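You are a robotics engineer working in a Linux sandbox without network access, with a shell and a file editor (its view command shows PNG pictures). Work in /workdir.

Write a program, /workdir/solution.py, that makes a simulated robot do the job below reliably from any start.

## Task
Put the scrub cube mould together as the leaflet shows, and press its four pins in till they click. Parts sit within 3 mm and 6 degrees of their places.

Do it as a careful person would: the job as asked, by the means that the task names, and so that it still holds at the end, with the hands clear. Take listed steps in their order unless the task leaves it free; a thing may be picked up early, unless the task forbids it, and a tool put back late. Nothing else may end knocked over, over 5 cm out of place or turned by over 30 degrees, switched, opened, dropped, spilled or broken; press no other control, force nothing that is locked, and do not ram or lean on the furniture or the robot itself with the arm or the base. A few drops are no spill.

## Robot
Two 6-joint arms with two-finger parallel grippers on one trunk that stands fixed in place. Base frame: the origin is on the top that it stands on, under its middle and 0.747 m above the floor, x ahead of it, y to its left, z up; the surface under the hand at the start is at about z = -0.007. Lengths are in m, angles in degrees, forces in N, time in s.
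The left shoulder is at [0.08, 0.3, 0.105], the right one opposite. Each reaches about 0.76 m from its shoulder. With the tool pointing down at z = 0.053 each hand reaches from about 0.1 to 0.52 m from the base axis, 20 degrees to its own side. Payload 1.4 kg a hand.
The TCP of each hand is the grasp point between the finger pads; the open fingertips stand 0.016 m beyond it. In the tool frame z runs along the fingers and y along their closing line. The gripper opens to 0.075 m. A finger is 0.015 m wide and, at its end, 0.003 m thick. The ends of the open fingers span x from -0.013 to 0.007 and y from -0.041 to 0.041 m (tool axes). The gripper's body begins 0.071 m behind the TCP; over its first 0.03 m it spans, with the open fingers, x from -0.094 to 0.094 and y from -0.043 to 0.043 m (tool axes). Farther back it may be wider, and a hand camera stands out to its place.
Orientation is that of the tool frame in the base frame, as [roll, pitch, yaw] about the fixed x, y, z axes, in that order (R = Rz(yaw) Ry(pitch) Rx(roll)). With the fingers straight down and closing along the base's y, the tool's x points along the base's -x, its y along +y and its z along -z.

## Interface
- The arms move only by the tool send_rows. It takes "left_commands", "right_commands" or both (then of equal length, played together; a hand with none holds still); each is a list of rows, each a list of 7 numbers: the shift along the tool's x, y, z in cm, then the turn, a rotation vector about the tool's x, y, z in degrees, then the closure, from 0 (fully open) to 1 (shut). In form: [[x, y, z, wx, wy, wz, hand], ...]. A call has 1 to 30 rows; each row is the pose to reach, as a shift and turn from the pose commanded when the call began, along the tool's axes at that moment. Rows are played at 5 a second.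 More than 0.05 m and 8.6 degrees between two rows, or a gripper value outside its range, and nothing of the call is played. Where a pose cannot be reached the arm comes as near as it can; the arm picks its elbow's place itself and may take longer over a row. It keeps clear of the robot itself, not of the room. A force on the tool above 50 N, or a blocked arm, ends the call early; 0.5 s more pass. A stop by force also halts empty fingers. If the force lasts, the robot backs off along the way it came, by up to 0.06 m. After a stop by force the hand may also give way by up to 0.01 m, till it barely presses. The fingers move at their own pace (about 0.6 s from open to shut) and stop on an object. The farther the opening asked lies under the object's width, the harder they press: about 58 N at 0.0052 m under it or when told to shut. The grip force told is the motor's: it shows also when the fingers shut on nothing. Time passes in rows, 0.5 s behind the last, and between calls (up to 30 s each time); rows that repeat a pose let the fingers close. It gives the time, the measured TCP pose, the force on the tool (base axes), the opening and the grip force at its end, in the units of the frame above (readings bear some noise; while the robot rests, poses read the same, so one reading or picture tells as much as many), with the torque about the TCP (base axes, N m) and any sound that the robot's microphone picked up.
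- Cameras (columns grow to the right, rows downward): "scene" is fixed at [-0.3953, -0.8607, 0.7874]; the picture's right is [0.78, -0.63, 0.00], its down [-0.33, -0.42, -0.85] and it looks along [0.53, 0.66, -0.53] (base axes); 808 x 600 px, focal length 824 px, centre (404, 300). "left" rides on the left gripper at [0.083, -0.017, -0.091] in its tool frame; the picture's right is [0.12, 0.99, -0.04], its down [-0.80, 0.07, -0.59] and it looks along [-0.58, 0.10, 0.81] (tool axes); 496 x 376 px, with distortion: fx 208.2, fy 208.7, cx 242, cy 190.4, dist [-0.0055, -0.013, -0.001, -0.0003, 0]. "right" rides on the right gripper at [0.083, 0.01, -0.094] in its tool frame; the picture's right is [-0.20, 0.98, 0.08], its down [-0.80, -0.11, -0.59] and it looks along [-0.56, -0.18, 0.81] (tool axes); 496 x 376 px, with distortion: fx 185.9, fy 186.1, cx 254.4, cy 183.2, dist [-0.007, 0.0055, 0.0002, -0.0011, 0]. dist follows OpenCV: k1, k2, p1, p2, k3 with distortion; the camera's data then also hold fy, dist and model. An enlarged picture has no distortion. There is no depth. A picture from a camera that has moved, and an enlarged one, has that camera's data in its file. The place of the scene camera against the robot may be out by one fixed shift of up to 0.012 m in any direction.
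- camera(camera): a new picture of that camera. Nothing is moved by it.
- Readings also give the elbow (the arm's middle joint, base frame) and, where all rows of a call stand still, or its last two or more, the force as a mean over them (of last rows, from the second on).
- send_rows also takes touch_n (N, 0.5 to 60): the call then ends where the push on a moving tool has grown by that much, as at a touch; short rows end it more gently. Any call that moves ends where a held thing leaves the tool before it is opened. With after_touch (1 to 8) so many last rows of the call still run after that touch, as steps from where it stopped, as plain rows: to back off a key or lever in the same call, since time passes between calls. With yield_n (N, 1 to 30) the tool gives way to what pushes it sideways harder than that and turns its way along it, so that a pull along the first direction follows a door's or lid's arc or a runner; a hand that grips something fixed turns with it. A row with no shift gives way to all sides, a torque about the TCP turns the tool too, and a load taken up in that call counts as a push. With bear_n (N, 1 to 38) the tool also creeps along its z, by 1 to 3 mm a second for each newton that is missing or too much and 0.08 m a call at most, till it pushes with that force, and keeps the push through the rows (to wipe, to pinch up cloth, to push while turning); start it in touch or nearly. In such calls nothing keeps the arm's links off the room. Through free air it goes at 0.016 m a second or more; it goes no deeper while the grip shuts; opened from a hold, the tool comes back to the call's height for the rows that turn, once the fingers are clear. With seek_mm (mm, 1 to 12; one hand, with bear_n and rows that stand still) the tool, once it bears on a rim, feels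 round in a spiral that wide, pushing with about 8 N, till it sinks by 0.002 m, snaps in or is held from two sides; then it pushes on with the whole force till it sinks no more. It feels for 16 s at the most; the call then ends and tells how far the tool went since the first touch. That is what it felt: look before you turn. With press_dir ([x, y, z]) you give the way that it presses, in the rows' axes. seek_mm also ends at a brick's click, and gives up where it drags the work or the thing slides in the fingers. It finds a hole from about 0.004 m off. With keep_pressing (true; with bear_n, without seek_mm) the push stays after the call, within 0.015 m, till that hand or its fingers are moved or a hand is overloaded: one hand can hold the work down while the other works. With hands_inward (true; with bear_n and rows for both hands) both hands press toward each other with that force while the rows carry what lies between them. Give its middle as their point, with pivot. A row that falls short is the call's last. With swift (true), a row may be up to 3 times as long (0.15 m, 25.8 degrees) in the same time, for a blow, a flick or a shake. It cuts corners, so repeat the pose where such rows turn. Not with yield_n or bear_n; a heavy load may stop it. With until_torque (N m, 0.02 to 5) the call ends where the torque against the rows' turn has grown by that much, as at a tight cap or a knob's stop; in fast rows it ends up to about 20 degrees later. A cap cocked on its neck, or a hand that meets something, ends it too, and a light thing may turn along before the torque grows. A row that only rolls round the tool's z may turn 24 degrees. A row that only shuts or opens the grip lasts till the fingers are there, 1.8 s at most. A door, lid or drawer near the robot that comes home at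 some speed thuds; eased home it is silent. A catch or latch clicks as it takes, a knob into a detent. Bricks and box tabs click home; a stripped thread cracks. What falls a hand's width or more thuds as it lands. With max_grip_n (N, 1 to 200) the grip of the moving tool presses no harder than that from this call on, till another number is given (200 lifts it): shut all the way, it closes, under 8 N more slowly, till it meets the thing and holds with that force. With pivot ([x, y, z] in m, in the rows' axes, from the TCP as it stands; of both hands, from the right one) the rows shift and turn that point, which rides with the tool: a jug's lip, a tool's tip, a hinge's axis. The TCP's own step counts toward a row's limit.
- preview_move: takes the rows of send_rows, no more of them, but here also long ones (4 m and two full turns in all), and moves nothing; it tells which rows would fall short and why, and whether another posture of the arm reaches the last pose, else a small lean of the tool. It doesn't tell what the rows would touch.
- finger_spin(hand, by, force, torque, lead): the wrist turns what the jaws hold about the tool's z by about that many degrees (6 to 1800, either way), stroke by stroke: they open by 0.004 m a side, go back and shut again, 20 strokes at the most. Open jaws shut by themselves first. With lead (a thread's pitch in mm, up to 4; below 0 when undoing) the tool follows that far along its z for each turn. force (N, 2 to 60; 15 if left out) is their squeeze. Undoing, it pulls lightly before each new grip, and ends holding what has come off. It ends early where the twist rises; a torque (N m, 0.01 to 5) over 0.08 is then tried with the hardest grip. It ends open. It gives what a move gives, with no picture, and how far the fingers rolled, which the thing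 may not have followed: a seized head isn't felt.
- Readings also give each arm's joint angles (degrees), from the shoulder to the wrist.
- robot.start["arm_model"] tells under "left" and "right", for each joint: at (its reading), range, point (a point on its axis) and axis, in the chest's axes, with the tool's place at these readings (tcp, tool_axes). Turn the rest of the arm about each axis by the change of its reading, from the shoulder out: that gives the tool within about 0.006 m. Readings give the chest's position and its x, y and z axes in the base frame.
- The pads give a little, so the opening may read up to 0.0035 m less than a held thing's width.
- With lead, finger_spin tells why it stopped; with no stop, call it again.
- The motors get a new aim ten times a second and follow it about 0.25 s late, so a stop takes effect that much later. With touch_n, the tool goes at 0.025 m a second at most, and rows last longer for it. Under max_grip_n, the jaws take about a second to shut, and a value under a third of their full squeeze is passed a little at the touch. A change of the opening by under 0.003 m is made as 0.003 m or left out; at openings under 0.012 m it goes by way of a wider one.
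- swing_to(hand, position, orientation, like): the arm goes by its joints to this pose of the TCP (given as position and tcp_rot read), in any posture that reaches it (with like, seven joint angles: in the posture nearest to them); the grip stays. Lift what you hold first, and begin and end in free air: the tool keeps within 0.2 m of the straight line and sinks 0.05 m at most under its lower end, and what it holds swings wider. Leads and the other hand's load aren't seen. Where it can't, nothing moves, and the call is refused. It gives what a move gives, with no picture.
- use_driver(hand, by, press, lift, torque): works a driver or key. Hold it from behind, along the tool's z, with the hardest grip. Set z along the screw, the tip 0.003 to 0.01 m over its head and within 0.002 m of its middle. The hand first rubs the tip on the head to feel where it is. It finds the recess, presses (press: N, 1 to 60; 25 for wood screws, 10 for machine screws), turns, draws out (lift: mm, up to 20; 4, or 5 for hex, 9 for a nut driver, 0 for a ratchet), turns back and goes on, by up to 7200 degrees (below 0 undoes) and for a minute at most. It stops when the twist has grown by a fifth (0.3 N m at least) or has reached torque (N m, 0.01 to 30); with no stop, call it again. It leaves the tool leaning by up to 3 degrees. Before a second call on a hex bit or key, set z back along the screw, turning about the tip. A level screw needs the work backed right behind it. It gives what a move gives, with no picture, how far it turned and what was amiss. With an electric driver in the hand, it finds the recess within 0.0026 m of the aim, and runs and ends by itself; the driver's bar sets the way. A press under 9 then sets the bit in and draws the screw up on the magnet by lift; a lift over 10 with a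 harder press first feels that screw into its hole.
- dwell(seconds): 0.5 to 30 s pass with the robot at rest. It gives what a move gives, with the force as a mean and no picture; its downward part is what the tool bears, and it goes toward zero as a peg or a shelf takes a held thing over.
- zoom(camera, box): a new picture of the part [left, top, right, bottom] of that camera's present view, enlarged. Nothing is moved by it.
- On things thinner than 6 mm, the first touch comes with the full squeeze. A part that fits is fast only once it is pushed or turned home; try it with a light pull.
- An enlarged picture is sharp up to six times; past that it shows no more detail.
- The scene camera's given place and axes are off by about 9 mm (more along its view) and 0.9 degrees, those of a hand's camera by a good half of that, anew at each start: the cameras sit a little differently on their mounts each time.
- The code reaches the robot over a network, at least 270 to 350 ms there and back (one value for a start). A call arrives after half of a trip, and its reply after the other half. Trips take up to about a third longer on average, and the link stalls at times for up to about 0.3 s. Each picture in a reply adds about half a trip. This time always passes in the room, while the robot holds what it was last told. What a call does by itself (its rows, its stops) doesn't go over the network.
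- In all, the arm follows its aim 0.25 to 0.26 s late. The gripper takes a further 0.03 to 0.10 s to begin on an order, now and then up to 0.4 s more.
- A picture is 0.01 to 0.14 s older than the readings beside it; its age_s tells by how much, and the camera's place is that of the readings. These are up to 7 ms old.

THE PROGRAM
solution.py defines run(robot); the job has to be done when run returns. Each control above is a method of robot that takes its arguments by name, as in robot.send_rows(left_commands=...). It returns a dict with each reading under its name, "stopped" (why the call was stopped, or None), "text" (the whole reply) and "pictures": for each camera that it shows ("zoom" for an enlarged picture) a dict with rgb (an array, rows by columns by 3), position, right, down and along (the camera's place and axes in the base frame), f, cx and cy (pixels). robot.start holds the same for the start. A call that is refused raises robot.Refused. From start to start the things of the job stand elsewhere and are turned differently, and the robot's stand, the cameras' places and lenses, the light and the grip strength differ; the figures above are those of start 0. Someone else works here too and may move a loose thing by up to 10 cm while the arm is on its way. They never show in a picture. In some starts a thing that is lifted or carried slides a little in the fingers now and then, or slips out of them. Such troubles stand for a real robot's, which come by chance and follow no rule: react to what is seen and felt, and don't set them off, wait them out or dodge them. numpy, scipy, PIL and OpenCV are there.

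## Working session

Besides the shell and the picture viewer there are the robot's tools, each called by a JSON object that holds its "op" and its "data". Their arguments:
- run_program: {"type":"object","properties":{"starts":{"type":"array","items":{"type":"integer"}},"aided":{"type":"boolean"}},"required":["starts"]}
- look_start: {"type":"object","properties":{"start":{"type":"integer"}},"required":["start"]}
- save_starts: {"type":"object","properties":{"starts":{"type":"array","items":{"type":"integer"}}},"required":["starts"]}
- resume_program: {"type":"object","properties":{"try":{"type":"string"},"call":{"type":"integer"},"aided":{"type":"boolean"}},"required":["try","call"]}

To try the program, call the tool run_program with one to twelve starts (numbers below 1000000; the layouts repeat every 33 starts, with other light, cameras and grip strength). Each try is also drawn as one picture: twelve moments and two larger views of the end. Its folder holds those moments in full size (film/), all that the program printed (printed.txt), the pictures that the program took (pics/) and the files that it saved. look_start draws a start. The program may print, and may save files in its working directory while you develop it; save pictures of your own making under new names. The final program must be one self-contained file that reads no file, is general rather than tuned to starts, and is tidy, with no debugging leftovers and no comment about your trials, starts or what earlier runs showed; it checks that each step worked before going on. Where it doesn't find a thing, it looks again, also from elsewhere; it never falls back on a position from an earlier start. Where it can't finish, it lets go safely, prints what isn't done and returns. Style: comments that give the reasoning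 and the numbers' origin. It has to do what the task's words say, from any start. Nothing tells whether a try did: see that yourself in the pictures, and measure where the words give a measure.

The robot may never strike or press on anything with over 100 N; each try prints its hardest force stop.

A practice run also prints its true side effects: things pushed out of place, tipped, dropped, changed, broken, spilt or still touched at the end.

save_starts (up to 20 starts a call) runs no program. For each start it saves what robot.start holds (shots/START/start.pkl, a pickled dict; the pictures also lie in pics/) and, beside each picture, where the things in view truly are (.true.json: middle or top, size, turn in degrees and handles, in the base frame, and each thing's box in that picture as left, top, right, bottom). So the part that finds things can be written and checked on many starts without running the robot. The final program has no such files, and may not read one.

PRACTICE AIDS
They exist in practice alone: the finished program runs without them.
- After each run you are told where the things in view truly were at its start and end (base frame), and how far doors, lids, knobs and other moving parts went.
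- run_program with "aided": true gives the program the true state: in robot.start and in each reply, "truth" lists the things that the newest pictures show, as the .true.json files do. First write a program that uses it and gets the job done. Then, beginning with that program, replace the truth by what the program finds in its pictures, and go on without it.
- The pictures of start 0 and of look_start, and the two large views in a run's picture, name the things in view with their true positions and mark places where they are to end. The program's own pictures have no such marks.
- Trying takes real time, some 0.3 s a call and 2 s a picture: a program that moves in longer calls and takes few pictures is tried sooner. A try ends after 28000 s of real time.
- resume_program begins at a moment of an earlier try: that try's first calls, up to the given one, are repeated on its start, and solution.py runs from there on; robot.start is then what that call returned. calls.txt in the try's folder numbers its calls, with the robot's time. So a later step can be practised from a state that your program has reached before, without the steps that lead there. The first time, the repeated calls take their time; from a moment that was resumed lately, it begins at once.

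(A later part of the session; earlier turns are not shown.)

```bash
cd /workdir && cat src/e_room.py src/f_find.py
```

```text
# ---------------------------------------------------------------- keeping clear

FAR = 0.03  # clearances beyond this aren't told apart
SLACK = 2 * DEG  # kept from the joints' ends, for corrections
# Spheres round the arm's links (link, x, y, z, radius), from pictures of the robot.
LINK_SPHERES = [(0, 0, 0, -0.06, 0.05), (1, 0, 0, 0, 0.055), (1, 0, 0, 0.07, 0.045), (1, 0, 0, 0.14, 0.045),
                (1, 0, 0, 0.2, 0.045), (2, 0.01, 0, 0.02, 0.06), (2, 0.1, 0, 0.06, 0.04), (2, 0.17, 0, 0.06, 0.04),
                (3, 0, 0, 0, 0.048), (3, 0.068, 0, -0.074, 0.042), (4, 0, 0, 0, 0.04), (5, 0, 0, -0.055, 0.036)]
# What stands in the same place at every start, as (pose, low corner, high corner): the post between the arms, and
# a leaning wall in front of the leaflet and the other things at the back of the table.
FIXTURES = [(shift(), (-0.3, -0.055, -0.1), (0.055, 0.055, 1.0)),
            (shift(x=0.47) @ turn(Y, 25 * DEG), (0, -1, -0.1), (0.5, 1, 0.6))]


def gripper_spheres(arm, width):
    """Spheres (x, y, z, radius) that fill the fingers, the gripper's body and the camera, in the tool's frame."""
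    spheres = [(x, y, -77, 17) for x in (-78, -54, -30, -6) for y in (-28, 0, 28)]
    for side, z in itertools.product((-1, 1), (15, 12, 9, 6, 3, 0, -4, -8, -13, -19, -27, -37, -50)):
        front, back, thickness = finger_section(z)
        r = thickness / 2
        spheres += [(x, side * (width / 2 / MM + r), z, r)
                    for x in np.linspace(back + r, front - r, 1 + math.ceil((front - back - 2 * r) / max(4.5, 2.5 * r)))]
    camera = arm.mount[:3, 3] / MM
    spheres += [(*(camera - 8 * arm.mount[:3, Z]), 25), (50, camera[Y] / 2, -112, 18), (15, 0, -112, 18)]
    return np.array(spheres) * MM


def arm_spheres(arm, joints, width, load=np.zeros((0, 4))):
    """Centres (posture, sphere, xyz) and radii of the spheres round the arm and its load, the arm's own first."""
    links, at_tool = arm.links(joints), np.r_[gripper_spheres(arm, width), load]
    centres = [apply(links[sphere[0]], [sphere[1:4]]) for sphere in LINK_SPHERES] + [apply(links[-1], at_tool[:, :3])]
    return np.concatenate(centres, 1), np.r_[[sphere[4] for sphere in LINK_SPHERES], at_tool[:, 3]]


def clearance(arm, joints, width, boxes, load=np.zeros((0, 4))):
    """For each posture, the least distance of the arm, from its forearm on, and its load to the boxes."""
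    centres, radii = arm_spheres(arm, joints, width, load)
    own, own_radii, centres, radii = centres[:, :5], radii[:5], centres[:, 7:], radii[7:]
    distances = np.full(centres.shape[:2], FAR)
    for k in range(5):
        distances = np.minimum(distances, norm(centres - own[:, k, None]) - radii - own_radii[k])
    radii = np.broadcast_to(radii, distances.shape)
    bottoms = centres[..., Z] - radii - FAR
    for pose, low, high in boxes:
        near = bottoms < apply(pose, grid(*zip(low, high)).T)[:, Z].max()
        local = apply(inv(pose), centres[near])
        beyond = np.maximum(low - local, local - high)
        signed = norm(np.maximum(beyond, 0)) + np.minimum(beyond.max(1), 0)
        distances[near] = np.minimum(distances[near], signed - radii[near])
    return distances.min(1, initial=FAR)


def load_of(arm):
    return np.zeros((0, 4)) if arm.held is None else np.pad(apply(arm.hold, arm.held.points[::4]), ((0, 0), (0, 1)))


def route(arm, goal, boxes):
    """The corners of a clear way to the goal posture: the straight one, else the shortest of many detours."""
    start, load = arm.joints, load_of(arm)
    ends = clearance(arm, np.array([start, goal]), arm.width, boxes, load)
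    random = np.random.default_rng(0)
    ways = [[goal]]
    for size in np.linspace(4, 45, 400) * DEG:
        aside = size * random.normal(size=6) * (0.5, 1, 1, 1, 0.5, 0.5)
        first, last = np.sort(random.uniform(-0.3, 1.3, 2)).clip(0, 1)
        corners = [start + share * (goal - start) + aside for share in (first, last)]
        ways.append([*np.clip(corners, *(arm.limits + (SLACK, -SLACK)).T + arm.joint_errors), goal])
    for wanted, growth in ((0.02, 0.2), (0.008, 0.05)):
        for way in ways:
            postures = np.concatenate([arm.steps(a, b, 0.008, 3 * DEG) for a, b in zip([start] + way, way)])
            gone = 0.008 * growth * np.arange(len(postures))
            needed = np.minimum(wanted, np.minimum(ends[0] + gone, ends[1] + gone[::-1]) - 2 * MM)
            if all(np.all(clearance(arm, postures[part], arm.width, boxes, load) > needed[part])
                   for part in (slice(0, None, 5), slice(None))):
                return way
    raise Setback(f"no clear way for the {arm.hand} arm")


def pointing_down(heading, lean=0.0, roll=0.0):
    """The tool's axes with its camera's side toward the heading; a lean swings the fingertips to that side."""
    return turn(Z, heading) @ turn(X, math.pi + roll) @ turn(Y, lean)


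def viewpoints(arm, target, distances, boxes):
    """Clear postures that show the target, and the sight line from each."""
    heading, lean, roll, distance = grid(np.arange(0, 360, 15) * DEG, np.arange(-20, 51, 14) * DEG,
                                         np.arange(-28, 29, 14) * DEG, distances)
    postures, sights = np.zeros((0, 6)), np.zeros((0, 3))
    # In the tool's frame: just beyond the fingertips is best; near the arm's own foot, beside or between them must do.
    for sight in unit([(-0.47, 0, 1), (-0.5, 0.5, 1), (-0.5, -0.5, 1), (-1.0, 0, 1)]):
        poses = shift(*target) @ pointing_down(heading, lean, roll) @ frame(origin=-arm.mount[:3, 3] - np.outer(distance, sight))
        joints, lines = arm.joints_for(poses), poses[:, :3, :3] @ sight
        good = np.flatnonzero((arm.slack(joints) > 2 * SLACK) & (lines[:, Z] < -0.7))
        good = good[clearance(arm, joints[good], arm.width, boxes, load_of(arm)) > 0.02]
        postures, sights = np.r_[postures, joints[good]], np.r_[sights, lines[good]]
        if len(postures) >= 12:
            break
    if not len(postures):
        raise Setback(f"the {arm.hand} camera can't be brought to look there")
    return postures, sights


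# ---------------------------------------------------------------- finding things

def find_base(picture, shape, height):
    """The pose of the bare base, wherever the picture shows it, or None."""
    pitch = 4 * MM
    white = picture.strength("white", 1.0)
    white = np.clip(white / np.percentile(white, 97), 0.5, 1)

    def respond(flat):
        flat, scores = np.nan_to_num(flat, nan=0.75), []
        for size in (0.9, 1.0, 1.1):
            x, y = np.abs(np.meshgrid(*[np.arange(-35, 36) * pitch / shape.unit / size] * 2))
            beyond = np.maximum(x - BASE_HALF[0], y - BASE_HALF[1])
            grooves = (x < GROOVE_HALF_LENGTH) & np.any([np.abs(y - middle) < 5 for middle, _ in GROOVES], 0)
            top, border = (beyond < 0) & ~grooves, (beyond > 0) & (beyond < 14)
            pattern = 2 * top / top.sum() - border / border.sum() - grooves / grooves.sum()
            scores.append(cv2.filter2D(flat, -1, pattern.astype(np.float32), borderType=cv2.BORDER_REPLICATE))
        return np.max(scores, 0)

    for _, guess in sweep(picture, white, height, pitch, np.arange(-180, 0, 4) * DEG, respond, 0.1, 3):
        pose, share = fit([picture], [(shape, np.eye(4))], guess, (10, 10, 30, 4, 4, 4), 14)
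        pose, share = fit([picture], [(shape, np.eye(4))], pose, (10, 10, 30, 4, 4, 4), 7)
        if share > 0.82:
            return pose
    return None


def find_fingertips(arm, pictures):
    """Where the point between the open fingertips lies in the hand's camera."""
    # The fingers stay dark while what lies behind them changes from picture to picture.
    picture = copy.copy(pictures[0])
    picture.rgb, picture.maps = np.max([other.rgb for other in pictures], 0), {}
    picture.pose, picture.hidden = arm.told_mount, 0 * picture.hidden
    guesses = shift(z=np.array([0, -8, 8]) * MM)
    pose, share = best_fit([picture], fingertips_shape(arm.width), guesses, (6, 6, 6, 0.01, 0.01, 0.01), 10)
    dbg("tips", pose[:3, 3] / MM, share)
    return apply(inv(arm.told_mount) @ pose, (0, 0, FINGERTIP)) if share > 0.75 else None


def calibrate(arm, sightings, tips, base):
    """Fit the arm's joint and camera errors, the base's pose and the kit's scale to sightings of the base.

    A sighting is a read posture and the pose that a base of scale 1 has in the camera; base is a first guess.
    Gives the base, the scale and the worst miss in standard deviations.
    """
    postures, seen = (np.array(values) for values in zip(*sightings))
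    postures = postures + [arm.sag(posture) for posture in postures]
    # How far each may be out: the base's x, y, z and yaw, the scale, the joints' zeros, the camera's seat.
    spreads = np.r_[0.05, 0.05, 0.01, 10 * DEG, 0.05, [0.8 * DEG] * 3, [2.5 * DEG] * 3, [5 * MM] * 3, [0.35 * DEG] * 3]

    def misses(x):
        x = x * spreads
        cameras = arm.pose_at(postures + x[5:11]) @ arm.told_mount @ motion(x[11:])
        found = cameras @ frame(seen[:, :3, :3], seen[:, :3, 3] * (1 + x[4]))
        base_misses = twist(inv(nudged(base, np.r_[x[:3], 0, 0, x[3]])) @ found) / np.repeat([0.8 * MM, 0.2 * DEG], 3)
        tip_misses = (apply(arm.told_mount @ motion(x[11:]), tips) - (0, 0, FINGERTIP)) / (0.3 * MM)
        return np.r_[base_misses.ravel(), tip_misses]

    x = least_squares(lambda x: np.r_[misses(x), x], np.zeros(len(spreads)), loss="soft_l1", f_scale=2.0).x
    worst, x = np.abs(misses(x)).max(), x * spreads
    arm.joint_errors, arm.mount_error = x[5:11], motion(x[11:])
    return nudged(base, np.r_[x[:3], 0, 0, x[3]]), 1 + x[4], worst


def find_plates(picture, shape, floor, others, yaws=np.arange(0, 180, 2) * DEG):
    """The plates of this kind that stand on a floor at this height, as (how well they were seen, part)."""
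    pitch = 1.25 * MM
    aside, length = round((shape.thickness / 2 + 2.5 * MM) / pitch), round(2 * shape.half_length / pitch)

    def respond(flat):
        # The top edge catches the most light: it is a bar with more of the colour than both its sides, by much more
        # than the 10 levels of the table's grain. What is hidden counts a little for it.
        ridge = flat - np.maximum(np.roll(flat, aside, 0), np.roll(flat, -aside, 0))
        return cv2.blur(np.nan_to_num(np.clip((ridge - 10) / 20, -0.3, 1), nan=0.2), (length, 3))

    found = []
    for score, top in sweep(picture, picture.strength(shape.colour), floor + shape.height, pitch, yaws, respond, 0.42, 5):
        guess = top @ shift(z=-shape.height)
        if norm(top[:3, 3] - picture.pose[:3, 3]) < 0.43 and not any(same_place(guess, part.pose) for _, part in found):
            # Ears and hidden ends leave the bar's place along itself in doubt.
            pose, share = best_fit([picture], shape, guess @ shift(x=np.arange(-24, 25, 8) * MM), (8, 3, 1.5, 1, 1, 2), 5,
                                   [part for part in others if not same_place(guess, part.pose)])
            dbg("  plate", shape.name, pose[:3, 3] / MM, round(yaw_of(pose) / DEG, 1), "score %.2f share %.2f" % (score, share))
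            if share > 0.5:
                found.append((score, Part(shape, pose)))
    return found


def same_place(pose, other):
    """Whether two plates at these poses would stand in each other."""
    return np.all(np.abs(apply(inv(pose), other[:3, 3])[:2]) < (0.11, 0.009))


def red_spots(picture):
    """The middles, in pixels, of the red patches that are large enough to be heads of pins."""
    rgb = cv2.GaussianBlur(picture.rgb, (0, 0), 1.0)
    red = (picture.strength("red", 1.0) > 15 + 0.4 * rgb[..., 0]) & (picture.hidden == 0)
    _, _, stats, middles = cv2.connectedComponentsWithStats(np.uint8(red))
    return middles[1:][stats[1:, cv2.CC_STAT_AREA] > (0.007 / 0.35 * picture.f) ** 2]


def crossing(pictures, spots):
    """The point nearest to the sight lines through these pixels, and the step from each line to it."""
    across = [np.eye(3) - np.outer(picture.ray(spot), picture.ray(spot)) for picture, spot in zip(pictures, spots)]
    point = np.linalg.solve(sum(across) + 1e-9 * np.eye(3), sum(a @ picture.pose[:3, 3] for a, picture in zip(across, pictures)))
    return point, np.array([a @ (point - picture.pose[:3, 3]) for a, picture in zip(across, pictures)])


def find_pin(pictures, shape, near, table, others):
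    """The pose of the pin nearest to this point in two pictures taken from different sides, or None."""
    crossings = [crossing(pictures, spots) for spots in itertools.product(*map(red_spots, pictures))]
    crossings = [(point, steps) for point, steps in crossings if norm(steps).max() < 6 * MM and 0 < point[Z] - table < 0.08]
    if not crossings:
        return None
    point, steps = min(crossings, key=lambda c: norm(c[0][:2] - near[:2]) + 3 * norm(c[1]).max())
    # The two camera places disagree by a millimetre or two, which is many pixels here.
    pictures = [copy.copy(picture) for picture in pictures]
    for picture, step in zip(pictures, steps):
        picture.pose = frame(origin=step) @ picture.pose
    tilt, yaw = np.c_[[0, 0], grid([45], np.arange(0, 360, 60)), grid([90], np.arange(0, 180, 30))] * DEG
    doubts = (2, 2, 2, 25, 25, 0.01)
    pose, share = best_fit(pictures, shape, frame(origin=point) @ turn(Z, yaw) @ turn(Y, tilt), doubts, 5, others)
    ends = [pose, pose @ turn(Y, math.pi)]
    evidence = [sum(shaft_contrast(picture, shape, end) for picture in pictures) for end in ends]
    if abs(pose[Z, Z]) > 0.75:
        # A steep pin stands on its tip if its head is high enough for that.
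        evidence = [end[Z, Z] * (pose[Z, 3] - table - 0.026) for end in ends]
    pose, share = best_fit(pictures, shape, [ends[np.argmax(evidence)]], doubts, 2, others)
    dbg("  pin", pose[:3, 3] / MM, pose[:3, Z], "share %.2f" % share, np.array(evidence), norm(steps) / MM)
    return pose if share > 0.5 else None


def shaft_contrast(picture, shape, pose):
    """How clearly a grey rod stands out from both its sides where this pin's shaft should be."""
    line = apply(pose, np.outer(np.linspace(-21, -32, 8), (0, 0, shape.unit)))
    aside = unit(np.cross(pose[:3, Z], line[0] - picture.pose[:3, 3])) * shape.unit
    steps = np.add.outer((0, SHAFT_RADIUS + 1.5, -SHAFT_RADIUS - 1.5), np.arange(-2, 3))
    uv = picture.project(line + steps[..., None, None] * aside)
    middle, *sides = sample(cv2.GaussianBlur(picture.rgb, (0, 0), 1.2), uv)
    grey = np.ptp(middle, axis=-1) < 0.35 * middle.max(-1)
    # Blue is the colour in which the shaft outshines both the wood and its own shadow on the tray.
    contrast = np.min([middle[..., 2] - side[..., 2] for side in sides], 0) / (middle[..., 2] + 10)
    return np.mean(np.maximum(contrast, 0) * grey * picture.shows(uv).all(0), -1).max()
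```

```bash
cd /workdir && cat src/g_bench.py src/h_plates.py src/z_log.py exp/e7.py build.sh dev.py tab.py
```

```text
# ---------------------------------------------------------------- the bench

PARKED = np.array([-75, -20, 100, 70, 90, 0]) * DEG  # either arm, swung out to its own side with the hand raised
TALLEST = 0.075  # nothing of the kit stands higher above the table


def facing(pose, like):
    """Of the two poses that look the same for a part with two like ends, the one nearer to another."""
    return pose if pose[:3, X] @ like[:3, X] > 0 else pose @ turn(Z, math.pi)


class Bench:
    """The two arms, and what their cameras have told of the things on the table."""

    def __init__(self, robot):
        self.arms = [Arm(robot, "left"), Arm(robot, "right")]
        self.table, self.base, self.unit, self.shapes = 0.0, None, MM, {}
        self.built = []  # the mould so far, in the base's frame
        self.loose = []  # the parts seen elsewhere, in the robot's frame
        self.tray = []

    def mould(self):
        return [Part(shape, self.base @ pose) for shape, pose in self.built]

    def others(self, without=None):
        return [part for part in self.mould() + self.loose if part is not without]

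    def forget(self, part):
        self.loose = [other for other in self.loose if other is not part]

    def boxes(self, arm, without=None, high=False):
        """All that the arm has to keep clear of; with high, it stays above whatever may stand on the table."""
        boxes = [*FIXTURES, (self.arms[arm is self.arms[0]].shoulder, (-0.055, -0.055, -0.2), (0.055, 0.055, 0.06)),
                 *[(each.shoulder, (-0.045, -0.11, -0.2), (0.045, 0.11, -0.083)) for each in self.arms],
                 (shift(), (-1, -1, -1), (1, 1, self.table + TALLEST * high))]
        return boxes if high else boxes + hulls_of(self.others(without) + self.tray)

    def travel(self, arm, posture, high=False):
        """Bring one arm to a posture, the other out of its way first."""
        other = self.arms[arm is self.arms[0]]
        if np.abs(other.joints - PARKED).max() > 10 * DEG:
            other.follow(route(other, PARKED, self.boxes(other) + self.boxes(other, high=True)))
        arm.follow(route(arm, posture, self.boxes(arm) + self.boxes(arm, high=high)[-1:]))

    def view(self, arm, target, distances, merit=lambda postures, sights: -sights[:, Z]):
        """Go to look at the target, as steeply as may be unless another merit is given."""
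        postures, sights = viewpoints(arm, target, distances, self.boxes(arm, high=True))
        self.travel(arm, postures[np.argmax(merit(postures, sights) - 0.01 * norm(postures - arm.joints))], high=True)

    def calibrate(self, arm, hint):
        """Look at the bare base from seven sides, to learn how this arm errs. Gives the base's pose and scale."""
        shape, targets = base_shape(1.0), itertools.cycle([hint, (0.29, 0.1, 0), (0.29, -0.1, 0), (0.29, 0.3, 0)])
        base, pictures, sightings, visited = None, [], [], []

        def novelty(postures, sights):
            return norm((postures[:, None] - visited) * (1, 1, 1, 1, 1, 0.5)).min(1) - 3 * sights[:, Z]

        for _ in range(20):
            try:
                if base is None:
                    self.view(arm, next(targets), [0.32])
                else:
                    self.view(arm, base[:3, 3], (0.24, 0.28, 0.32), novelty)
            except Setback:
                base = None
                continue
            picture = arm.look()
            pictures.append(picture)
            visited.append(arm.joints)
            base = find_base(picture, shape, BASE_HEIGHT * MM)
            if base is None:
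                dbg("no base")
                continue
            base = facing(base, turn(Z, -90 * DEG))
            sightings.append((arm.joints_for(arm.reading), inv(picture.pose) @ base))
            tips = find_fingertips(arm, pictures) if len(sightings) >= 7 else None
            if tips is None:
                continue
            fitted, scale, worst = calibrate(arm, sightings, tips, shift(*base[:2, 3], 0.014) @ turn(Z, yaw_of(base)))
            dbg("calib", arm.hand, fitted[:3, 3] / MM, round(yaw_of(fitted) / DEG, 1), "scale %.4f worst %.1f" % (scale, worst), arm.joint_errors / DEG)
            keep("calib", hand=arm.hand, base=fitted, scale=scale, je=arm.joint_errors, me=arm.mount_error, sightings=sightings, tips=tips)
            if worst < 7:
                # The base is white, which tells this camera's colour cast.
                spots = picture.project(apply(base, grid(np.linspace(-0.09, 0.09, 10), (-0.04, 0, 0.04), [0]).T))
                arm.gains, arm.calibrated = 215 / np.median(sample(picture.rgb, spots[picture.shows(spots)]), 0), True
                return fitted, scale
            # The sightings disagree, so the base has been moved between them.
            sightings = sightings[3:]
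        raise Setback(f"the {arm.hand} camera doesn't find the base")

    def set_up(self):
        left, right = self.arms
        by_right, right_scale = self.calibrate(right, (0.29, 0.05, 0))
        by_left, left_scale = self.calibrate(left, by_right[:3, 3])
        # Each arm's foot stands some millimetres from where it is said to; both are to tell of one frame.
        self.base = by_left
        if norm(gap(by_left, by_right)[:3]) < 0.035:
            self.base = nudged(by_left, gap(by_left, by_right) / 2)
            left.restand(self.base @ inv(by_left))
            right.restand(self.base @ inv(by_right))
        scale = (left_scale + right_scale) / 2
        self.unit, self.table = scale * MM, self.base[Z, 3] - BASE_HEIGHT * scale * MM
        self.shapes = {"pin": pin_shape(scale), **{name: plate_shape(name, scale) for name in PLATES}}
        self.built = [Part(base_shape(scale), np.eye(4))]

    def outlooks(self, side):
        """Yield pictures of the table from one place after another, beginning on this side of the base (1 is left)."""
        x, y = self.base[:2, 3]
        for dx, dy in [(0, 0.27), (-0.05, 0.33), (0.05, 0.22), (-0.08, 0.22), (0, 0.42), (0, 0), (0, -0.27), (-0.05, -0.38)]:
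            arm = self.arms[int(y + side * dy < 0)]
            try:
                self.view(arm, (x + dx, y + side * dy, self.table), (0.3, 0.33))
            except Setback:
                continue
            yield arm.look()

    def survey(self, wanted):
        """Look for standing plates until as many of each kind are known as wanted says."""
        found = []
        self.loose = [part for part in self.loose if part.shape.name not in wanted]
        for picture in self.outlooks(1 if PLATES[next(iter(wanted))][4] else -1):
            for name in wanted:
                found += find_plates(picture, self.shapes[name], self.table + TRAY[2] * self.unit, self.others())
            parts = []
            for _, part in sorted(found, key=lambda sighting: -sighting[0]):
                on_base = np.all(np.abs(apply(inv(self.base), part.pose[:3, 3])[:2]) < np.array(BASE_HALF) * self.unit)
                if not on_base and not any(same_place(other.pose, part.pose) for other in parts):
                    parts.append(part)
            if all(sum(part.shape.name == name for part in parts) >= count for name, count in wanted.items()):
                break
        self.loose += parts

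    def place_tray(self):
        """The long plates stand in the slots of their tray, which tells where its rim and rack are."""
        poses = [facing(part.pose, turn(Z, -90 * DEG)) for part in self.loose if PLATES[part.shape.name][4]]
        poses.sort(key=lambda pose: pose[X, 3])
        if len(poses) == len(TRAY_SLOTS):
            middles = [apply(pose, (0, -slot * self.unit, 0)) for pose, slot in zip(poses, TRAY_SLOTS)]
            pose = shift(*np.median(middles, 0)[:2], self.table) @ turn(Z, np.median([yaw_of(pose) for pose in poses]))
            self.tray = [Part(tray_shape(self.unit / MM), pose)]


# ---------------------------------------------------------------- handling

LIFT = 0.055  # the straight way up from a grip or a seat: it takes a plate's foot above the others' tops


class Job(Bench):
    def seats(self, name):
        """Where the leaflet puts the parts of this kind, in the base's frame."""
        if name == "pin":
            return list(shift(*(grid((-1, 1), (-1, 1)).T * HOLE * self.unit).T, (EAR[2] - PIN_HEAD[0][1]) * self.unit))
        thick = PLATES[name][2] > 5
        if PLATES[name][4]:
            return [shift(0, y * self.unit, -GROOVE_DEPTH * self.unit) for y, width in GROOVES if (width > 8) == thick]
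        return [shift(x=x * self.unit) @ turn(Z, 90 * DEG) for x, width in UP_NOTCHES if (width > 8) == thick]

    def ease(self, arm, poses, opening, boxes, lift=LIFT):
        """For each tool pose, how comfortably the open hand comes straight down to it: 0 at best, -inf if it can't."""
        low, high = arm.joints_for(poses), arm.joints_for(shift(z=lift) @ poses)
        slack = np.minimum(arm.slack(low), arm.slack(high))
        good, ease = np.flatnonzero(slack > SLACK), np.full(len(poses), -np.inf)
        room = np.minimum(clearance(arm, low[good], opening, boxes), clearance(arm, high[good], opening, boxes))
        ease[good] = np.where(room > 0.5 * MM, np.minimum(room / MM - 5, 0) + np.minimum(slack[good] / DEG - 8, 0) / 3, -np.inf)
        return ease

    def plan_plate(self, parts, seats):
        """Choose a plate, a seat, an arm and a grip (the tool's pose in the plate's frame)."""
        shape = parts[0].shape
        # Cross parts are held between the long plates, where the tapering fingers can't go as deep.
        depth = 0.023 if PLATES[shape.name][4] else 0.016
        along, heading, lean = grid(np.arange(-52, 53, 4) * self.unit, (0, math.pi), np.arange(-30, 21, 10) * DEG)
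        grips = shift(along, 0, shape.height - depth) @ pointing_down(heading, lean) @ shift(z=-FINGERTIP)
        merit = -np.abs(along) / 0.02 - np.abs(lean) / (20 * DEG)
        plans = []
        for arm in self.arms:
            picks = [(self.ease(arm, part.pose @ grips, shape.thickness + 0.014, self.boxes(arm, part)), part) for part in parts]
            for seat, flip in itertools.product(seats, (0, math.pi)):
                seat = seat @ turn(Z, flip)
                place = self.ease(arm, self.base @ seat @ grips, shape.thickness + 0.01, self.boxes(arm))
                for pick, part in picks:
                    total = merit + pick + place
                    plans.append((total.max(), arm, part, grips[total.argmax()], seat))
        total, *plan = max(plans, key=lambda plan: plan[0])
        if total == -np.inf:
            raise Setback(f"no arm can carry the {shape.name} to its place")
        dbg("plan", shape.name, plan[0].hand, "%.1f" % total, plan[2][:3, 3] / MM, plan[2][:3, Z], "seat", plan[3][:3, 3] / MM)
        return plan

    def refit(self, arm, part, reach):
        """The part as the hand's camera now sees it."""
        pose, share = best_fit([arm.look()], part.shape, [part.pose], (5, 4, 2, 1.5, 1, 2), reach, self.others(part))
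        dbg("refit", twist(inv(part.pose) @ pose) / np.repeat([MM, DEG], 3), "%.2f" % share)
        self.forget(part)
        if share < 0.5:
            raise Setback(f"the {part.shape.name} isn't where it was")
        self.loose.append(Part(part.shape, pose))
        return self.loose[-1]

    def pick(self, arm, part, grip):
        self.travel(arm, arm.joints_for(shift(z=LIFT) @ part.pose @ grip))
        part = self.refit(arm, part, 6)
        arm.opening = part.shape.thickness + 0.014
        arm.slide(shift(z=0.032) @ part.pose @ grip)
        arm.settle(shift(z=0.032) @ part.pose @ grip)
        part = self.refit(arm, part, 2)
        arm.slide(part.pose @ grip)
        arm.settle(part.pose @ grip)
        arm.set_opening(0.0)
        dbg("gripped", arm.width / MM, gap(part.pose @ grip, arm.pose) / np.repeat([MM, DEG], 3))
        self.forget(part)
        arm.held, arm.hold = part.shape, inv(grip)
        arm.slide(shift(z=LIFT) @ part.pose @ grip, 0.008)

    def sight(self, arm, reach):
        """Find the mould and the held part anew in one picture, so that the camera's own errors drop out between them."""
        picture = arm.look()
        held, share = best_fit([picture], arm.held, [arm.pose @ arm.hold], (4, 0.5, 4, 0.4, 4, 0.5), reach, self.mould())
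        base, base_share = fit([picture], self.built, self.base, (4, 4, 3, 0.5, 0.5, 1.5), reach, [Part(arm.held, held)])
        dbg("sight", twist(inv(arm.pose @ arm.hold) @ held) / np.repeat([MM, DEG], 3), "%.2f" % share, twist(inv(self.base) @ base) / np.repeat([MM, DEG], 3), "%.2f" % base_share)
        if share < 0.4:
            raise Setback(f"the {arm.held.name} has slipped")
        if base_share < 0.5:
            raise Setback("the base isn't where it was")
        arm.hold, self.base = inv(arm.pose) @ held, base

    def place_plate(self, arm, seat):
        shape = arm.held
        depth = (GROOVE_DEPTH if PLATES[shape.name][4] else PLATES[shape.name][3]) * self.unit

        def goal(height):
            return self.base @ shift(z=height) @ seat @ inv(arm.hold)

        def errors():
            return apply(inv(self.base @ seat) @ arm.pose @ arm.hold, [(-shape.half_length, 0, 0), (shape.half_length, 0, 0)]) - [(-shape.half_length, 0, 0), (shape.half_length, 0, 0)]

        self.travel(arm, arm.joints_for(goal(LIFT)))
        self.sight(arm, 6)
        arm.slide(goal(depth + 0.007))
        for _ in range(8):
            self.sight(arm, 2)
            dbg("   err", errors().ravel() / MM)
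            if np.abs(errors()[:, :2]).max() < 0.6 * MM and errors()[:, Z].min() < depth + 4 * MM:
                break
            arm.nudge(gap(arm.pose, goal(depth + 0.0025)))
        arm.nudge((0, 0, -errors()[:, Z].mean() - 0.007, 0, 0, 0), math.ceil(depth / 0.003) + 3)
        dbg("   down", errors().ravel() / MM, arm.force)
        self.sight(arm, 3)
        dbg("   seen", errors().ravel() / MM)
        arm.slide(arm.pose)
        arm.set_opening(shape.thickness + 0.01)
        arm.held = None
        self.built.append(Part(shape, seat))
        arm.slide(goal(LIFT))


import pickle as _pickle, time as _time
class _Logged:
    def __init__(self, robot):
        self._r = robot; self.start = robot.start; self.Refused = robot.Refused
        self.log = [('start', {}, self._strip(robot.start))]
        self.notes = []
    def _strip(self, r):
        o = dict(r)
        o['pictures'] = {k: {a: (b if a != 'rgb' else cv2.imencode('.jpg', b[:, :, ::-1], [cv2.IMWRITE_JPEG_QUALITY, 93, cv2.IMWRITE_JPEG_SAMPLING_FACTOR, cv2.IMWRITE_JPEG_SAMPLING_FACTOR_444])[1].tobytes()) for a, b in v.items()} for k, v in r.get('pictures', {}).items()}
        return o
    def __getattr__(self, name):
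        f = getattr(self._r, name)
        def g(**kw):
            try:
                r = f(**kw)
            except Exception as e:
                self.log.append((name, kw, {'refused': str(e)})); raise
            self.log.append((name, kw, self._strip(r)))
            return r
        return g
_run = run
_L = None
def dbg(*a):
    print('[%d]' % (len(_L.log) - 1), *a)
def dbg_index():
    return len(_L.log) - 1
def keep(name, **kw):
    import copy
    _L.notes.append((len(_L.log) - 1, name, copy.deepcopy(kw)))
def run(robot):
    global _L
    np.set_printoptions(precision=2, suppress=True, linewidth=200)
    L = _L = _Logged(robot); t0 = _time.time(); c0 = _time.process_time()
    try:
        _run(L)
    except BaseException:
        import traceback; print('CRASH', traceback.format_exc())
    finally:
        _pickle.dump((L.log, L.notes), open('log.pkl', 'wb'))
        print('wall %.0f cpu %.0f calls %d' % (_time.time() - t0, _time.process_time() - c0, len(L.log)))
        print(' ' * 3000)
def save_state(job):
    keep("state", job={k: ([(p.shape.name, p.pose) for p in v] if k in ("built", "loose", "tray") else v) for k, v in job.__dict__.items() if k not in ("arms", "shapes")},
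         arms=[{k: (v.name if k == "held" and v else v) for k, v in a.__dict__.items() if k not in ("robot", "lens", "reply")} for a in job.arms])


def run(robot):
    job = Job(robot)
    job.set_up()
    job.survey({"side wall": 2, "long divider": 2})
    job.place_tray()
    job.survey({"end wall": 2, "cross divider": 3})
    keep("world", base=job.base, tray=job.tray[0].pose, unit=job.unit)
    for name in PLATES:
        seats = job.seats(name)
        while seats:
            arm, part, grip, seat = job.plan_plate([p for p in job.loose if p.shape.name == name], seats)
            job.pick(arm, part, grip)
            job.place_plate(arm, seat)
            seats = [s for s in seats if norm(s[:3, 3] - seat[:3, 3]) > MM]
    save_state(job)
#!/bin/bash
# usage: build.sh file1 file2 ... -> dev solution.py with logger
cat "$@" src/z_log.py > solution.py && python3 -m py_compile solution.py
import sys,json,pickle,glob,cv2,numpy as np
sys.path.insert(0,'src')
from mont import mont
np.set_printoptions(precision=4,suppress=True,linewidth=200)
def loadpic(path):
    d=json.load(open(path+'.json')); d={k:(np.array(v) if isinstance(v,list) else v) for k,v in d.items()}
    d['rgb']=cv2.imread(path+'.png')[:,:,::-1].copy(); return d
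def rundir(n):
    return glob.glob('runs/%03d_*'%int(n))[0] if str(n).isdigit() else n
def loadlog(n):
    return pickle.load(open(rundir(n)+'/log.pkl','rb'))
def dec(p):
    p=dict(p); p['rgb']=cv2.imdecode(np.frombuffer(p['rgb'],np.uint8),1)[:,:,::-1].copy(); return p
def getpic(log,i):
    return dec(list(log[i][2]['pictures'].values())[0])
def loadsrc(*names):
    import types
    m=types.ModuleType('sol'); m.dbg=lambda *a:print(*a); m.notes=[]; m.keep=lambda n,**k:m.notes.append((0,n,k)); m.dbg_index=lambda:0
    for f in names or sorted(glob.glob('src/[a-y]_*.py')):
        exec(compile(open(f).read(),f,'exec'),m.__dict__)
    return m
def drawol(im,o,k=1):
    for uv,f in zip(o.uv,getattr(o,'found',np.ones(len(o.uv),bool))):
        cv2.circle(im,tuple(np.int32(((uv+0.5)*k-0.5)*16)),10,(0,255,0) if f else (0,0,255),-1,cv2.LINE_AA,4)
def bgr(p,k=1):
    return cv2.resize(np.clip(p.rgb,0,255).astype(np.uint8)[:,:,::-1],None,fx=k,fy=k,interpolation=cv2.INTER_CUBIC)
class Replay:
    """a fake robot that hands out logged pictures"""
    def __init__(s,log):
        s.log=log; s.start=dict(log[0][2]); s.start['pictures']={k:dec(v) for k,v in s.start['pictures'].items()}
    def zoom(s,**k): return {'pictures':{'zoom':getpic(s.log,s.i)}}
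    def look(s,arm,i):
        j=i
        while 'left_position' not in s.log[j][2]: j-=1
        arm.read(s.log[j][2]); s.i=i; p=arm.look(); p.index=i; return p
def truth(log,name,upto=None):
    for l in log[:upto][::-1] if upto else log:
        t=[t for t in l[2].get('truth',[]) if t['name']==name]
        if t: return t
def drawfit(im,note,k=1,index=None):
    for i,uv,found in note['uv']:
        if index is None or i==index:
            for p,f in zip(uv,found): cv2.circle(im,tuple(np.int32(((p+0.5)*k-0.5)*16)),10,(0,255,0) if f else (0,0,255),-1,cv2.LINE_AA,4)
def pics(S,log,notes):
    """index -> Picture as the program had it"""
    out={}
    for i,n,k in notes:
        if n=='pic':
            p=S.Picture(getpic(log,i),k['gains']); p.pose=k['pose']; p.index=i; p.note=k
            for piece in S.gripper_pieces(k['width']): p.hide(S.apply(S.inv(k['mount']),piece),0.0015)
            out[i]=p
    return out
def alltruth(log):
    T={}
    for l in log:
        for t in l[2].get('truth',[]): T[t['name'],tuple(t['centre'])]=t
    return list(T.values())
import json,sys,pickle
def things(s):
    T={}
    for c in ['scene','left','right']:
        for t in json.load(open(f'shots/{s}/pics/000_{c}.true.json'))['things']:
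            T[(t['name'],tuple(t.get('centre',t.get('top',[]))))]=t
    return [T[k] for k in sorted(T)]
if __name__=='__main__':
  for s in map(int,sys.argv[1:]):
    d=pickle.load(open(f'shots/{s}/start.pkl','rb'))
    print('---',s,d['pictures']['scene']['position'],d['pictures']['scene']['f'])
    for t in things(s):
        print('  ',t['name'],t['centre'],t['size'],t['yaw'],t['tilt'],t['foot_top_z'],{k:v for k,v in t.items() if k not in('name','centre','size','yaw','tilt','foot_top_z','box')} or '')
```

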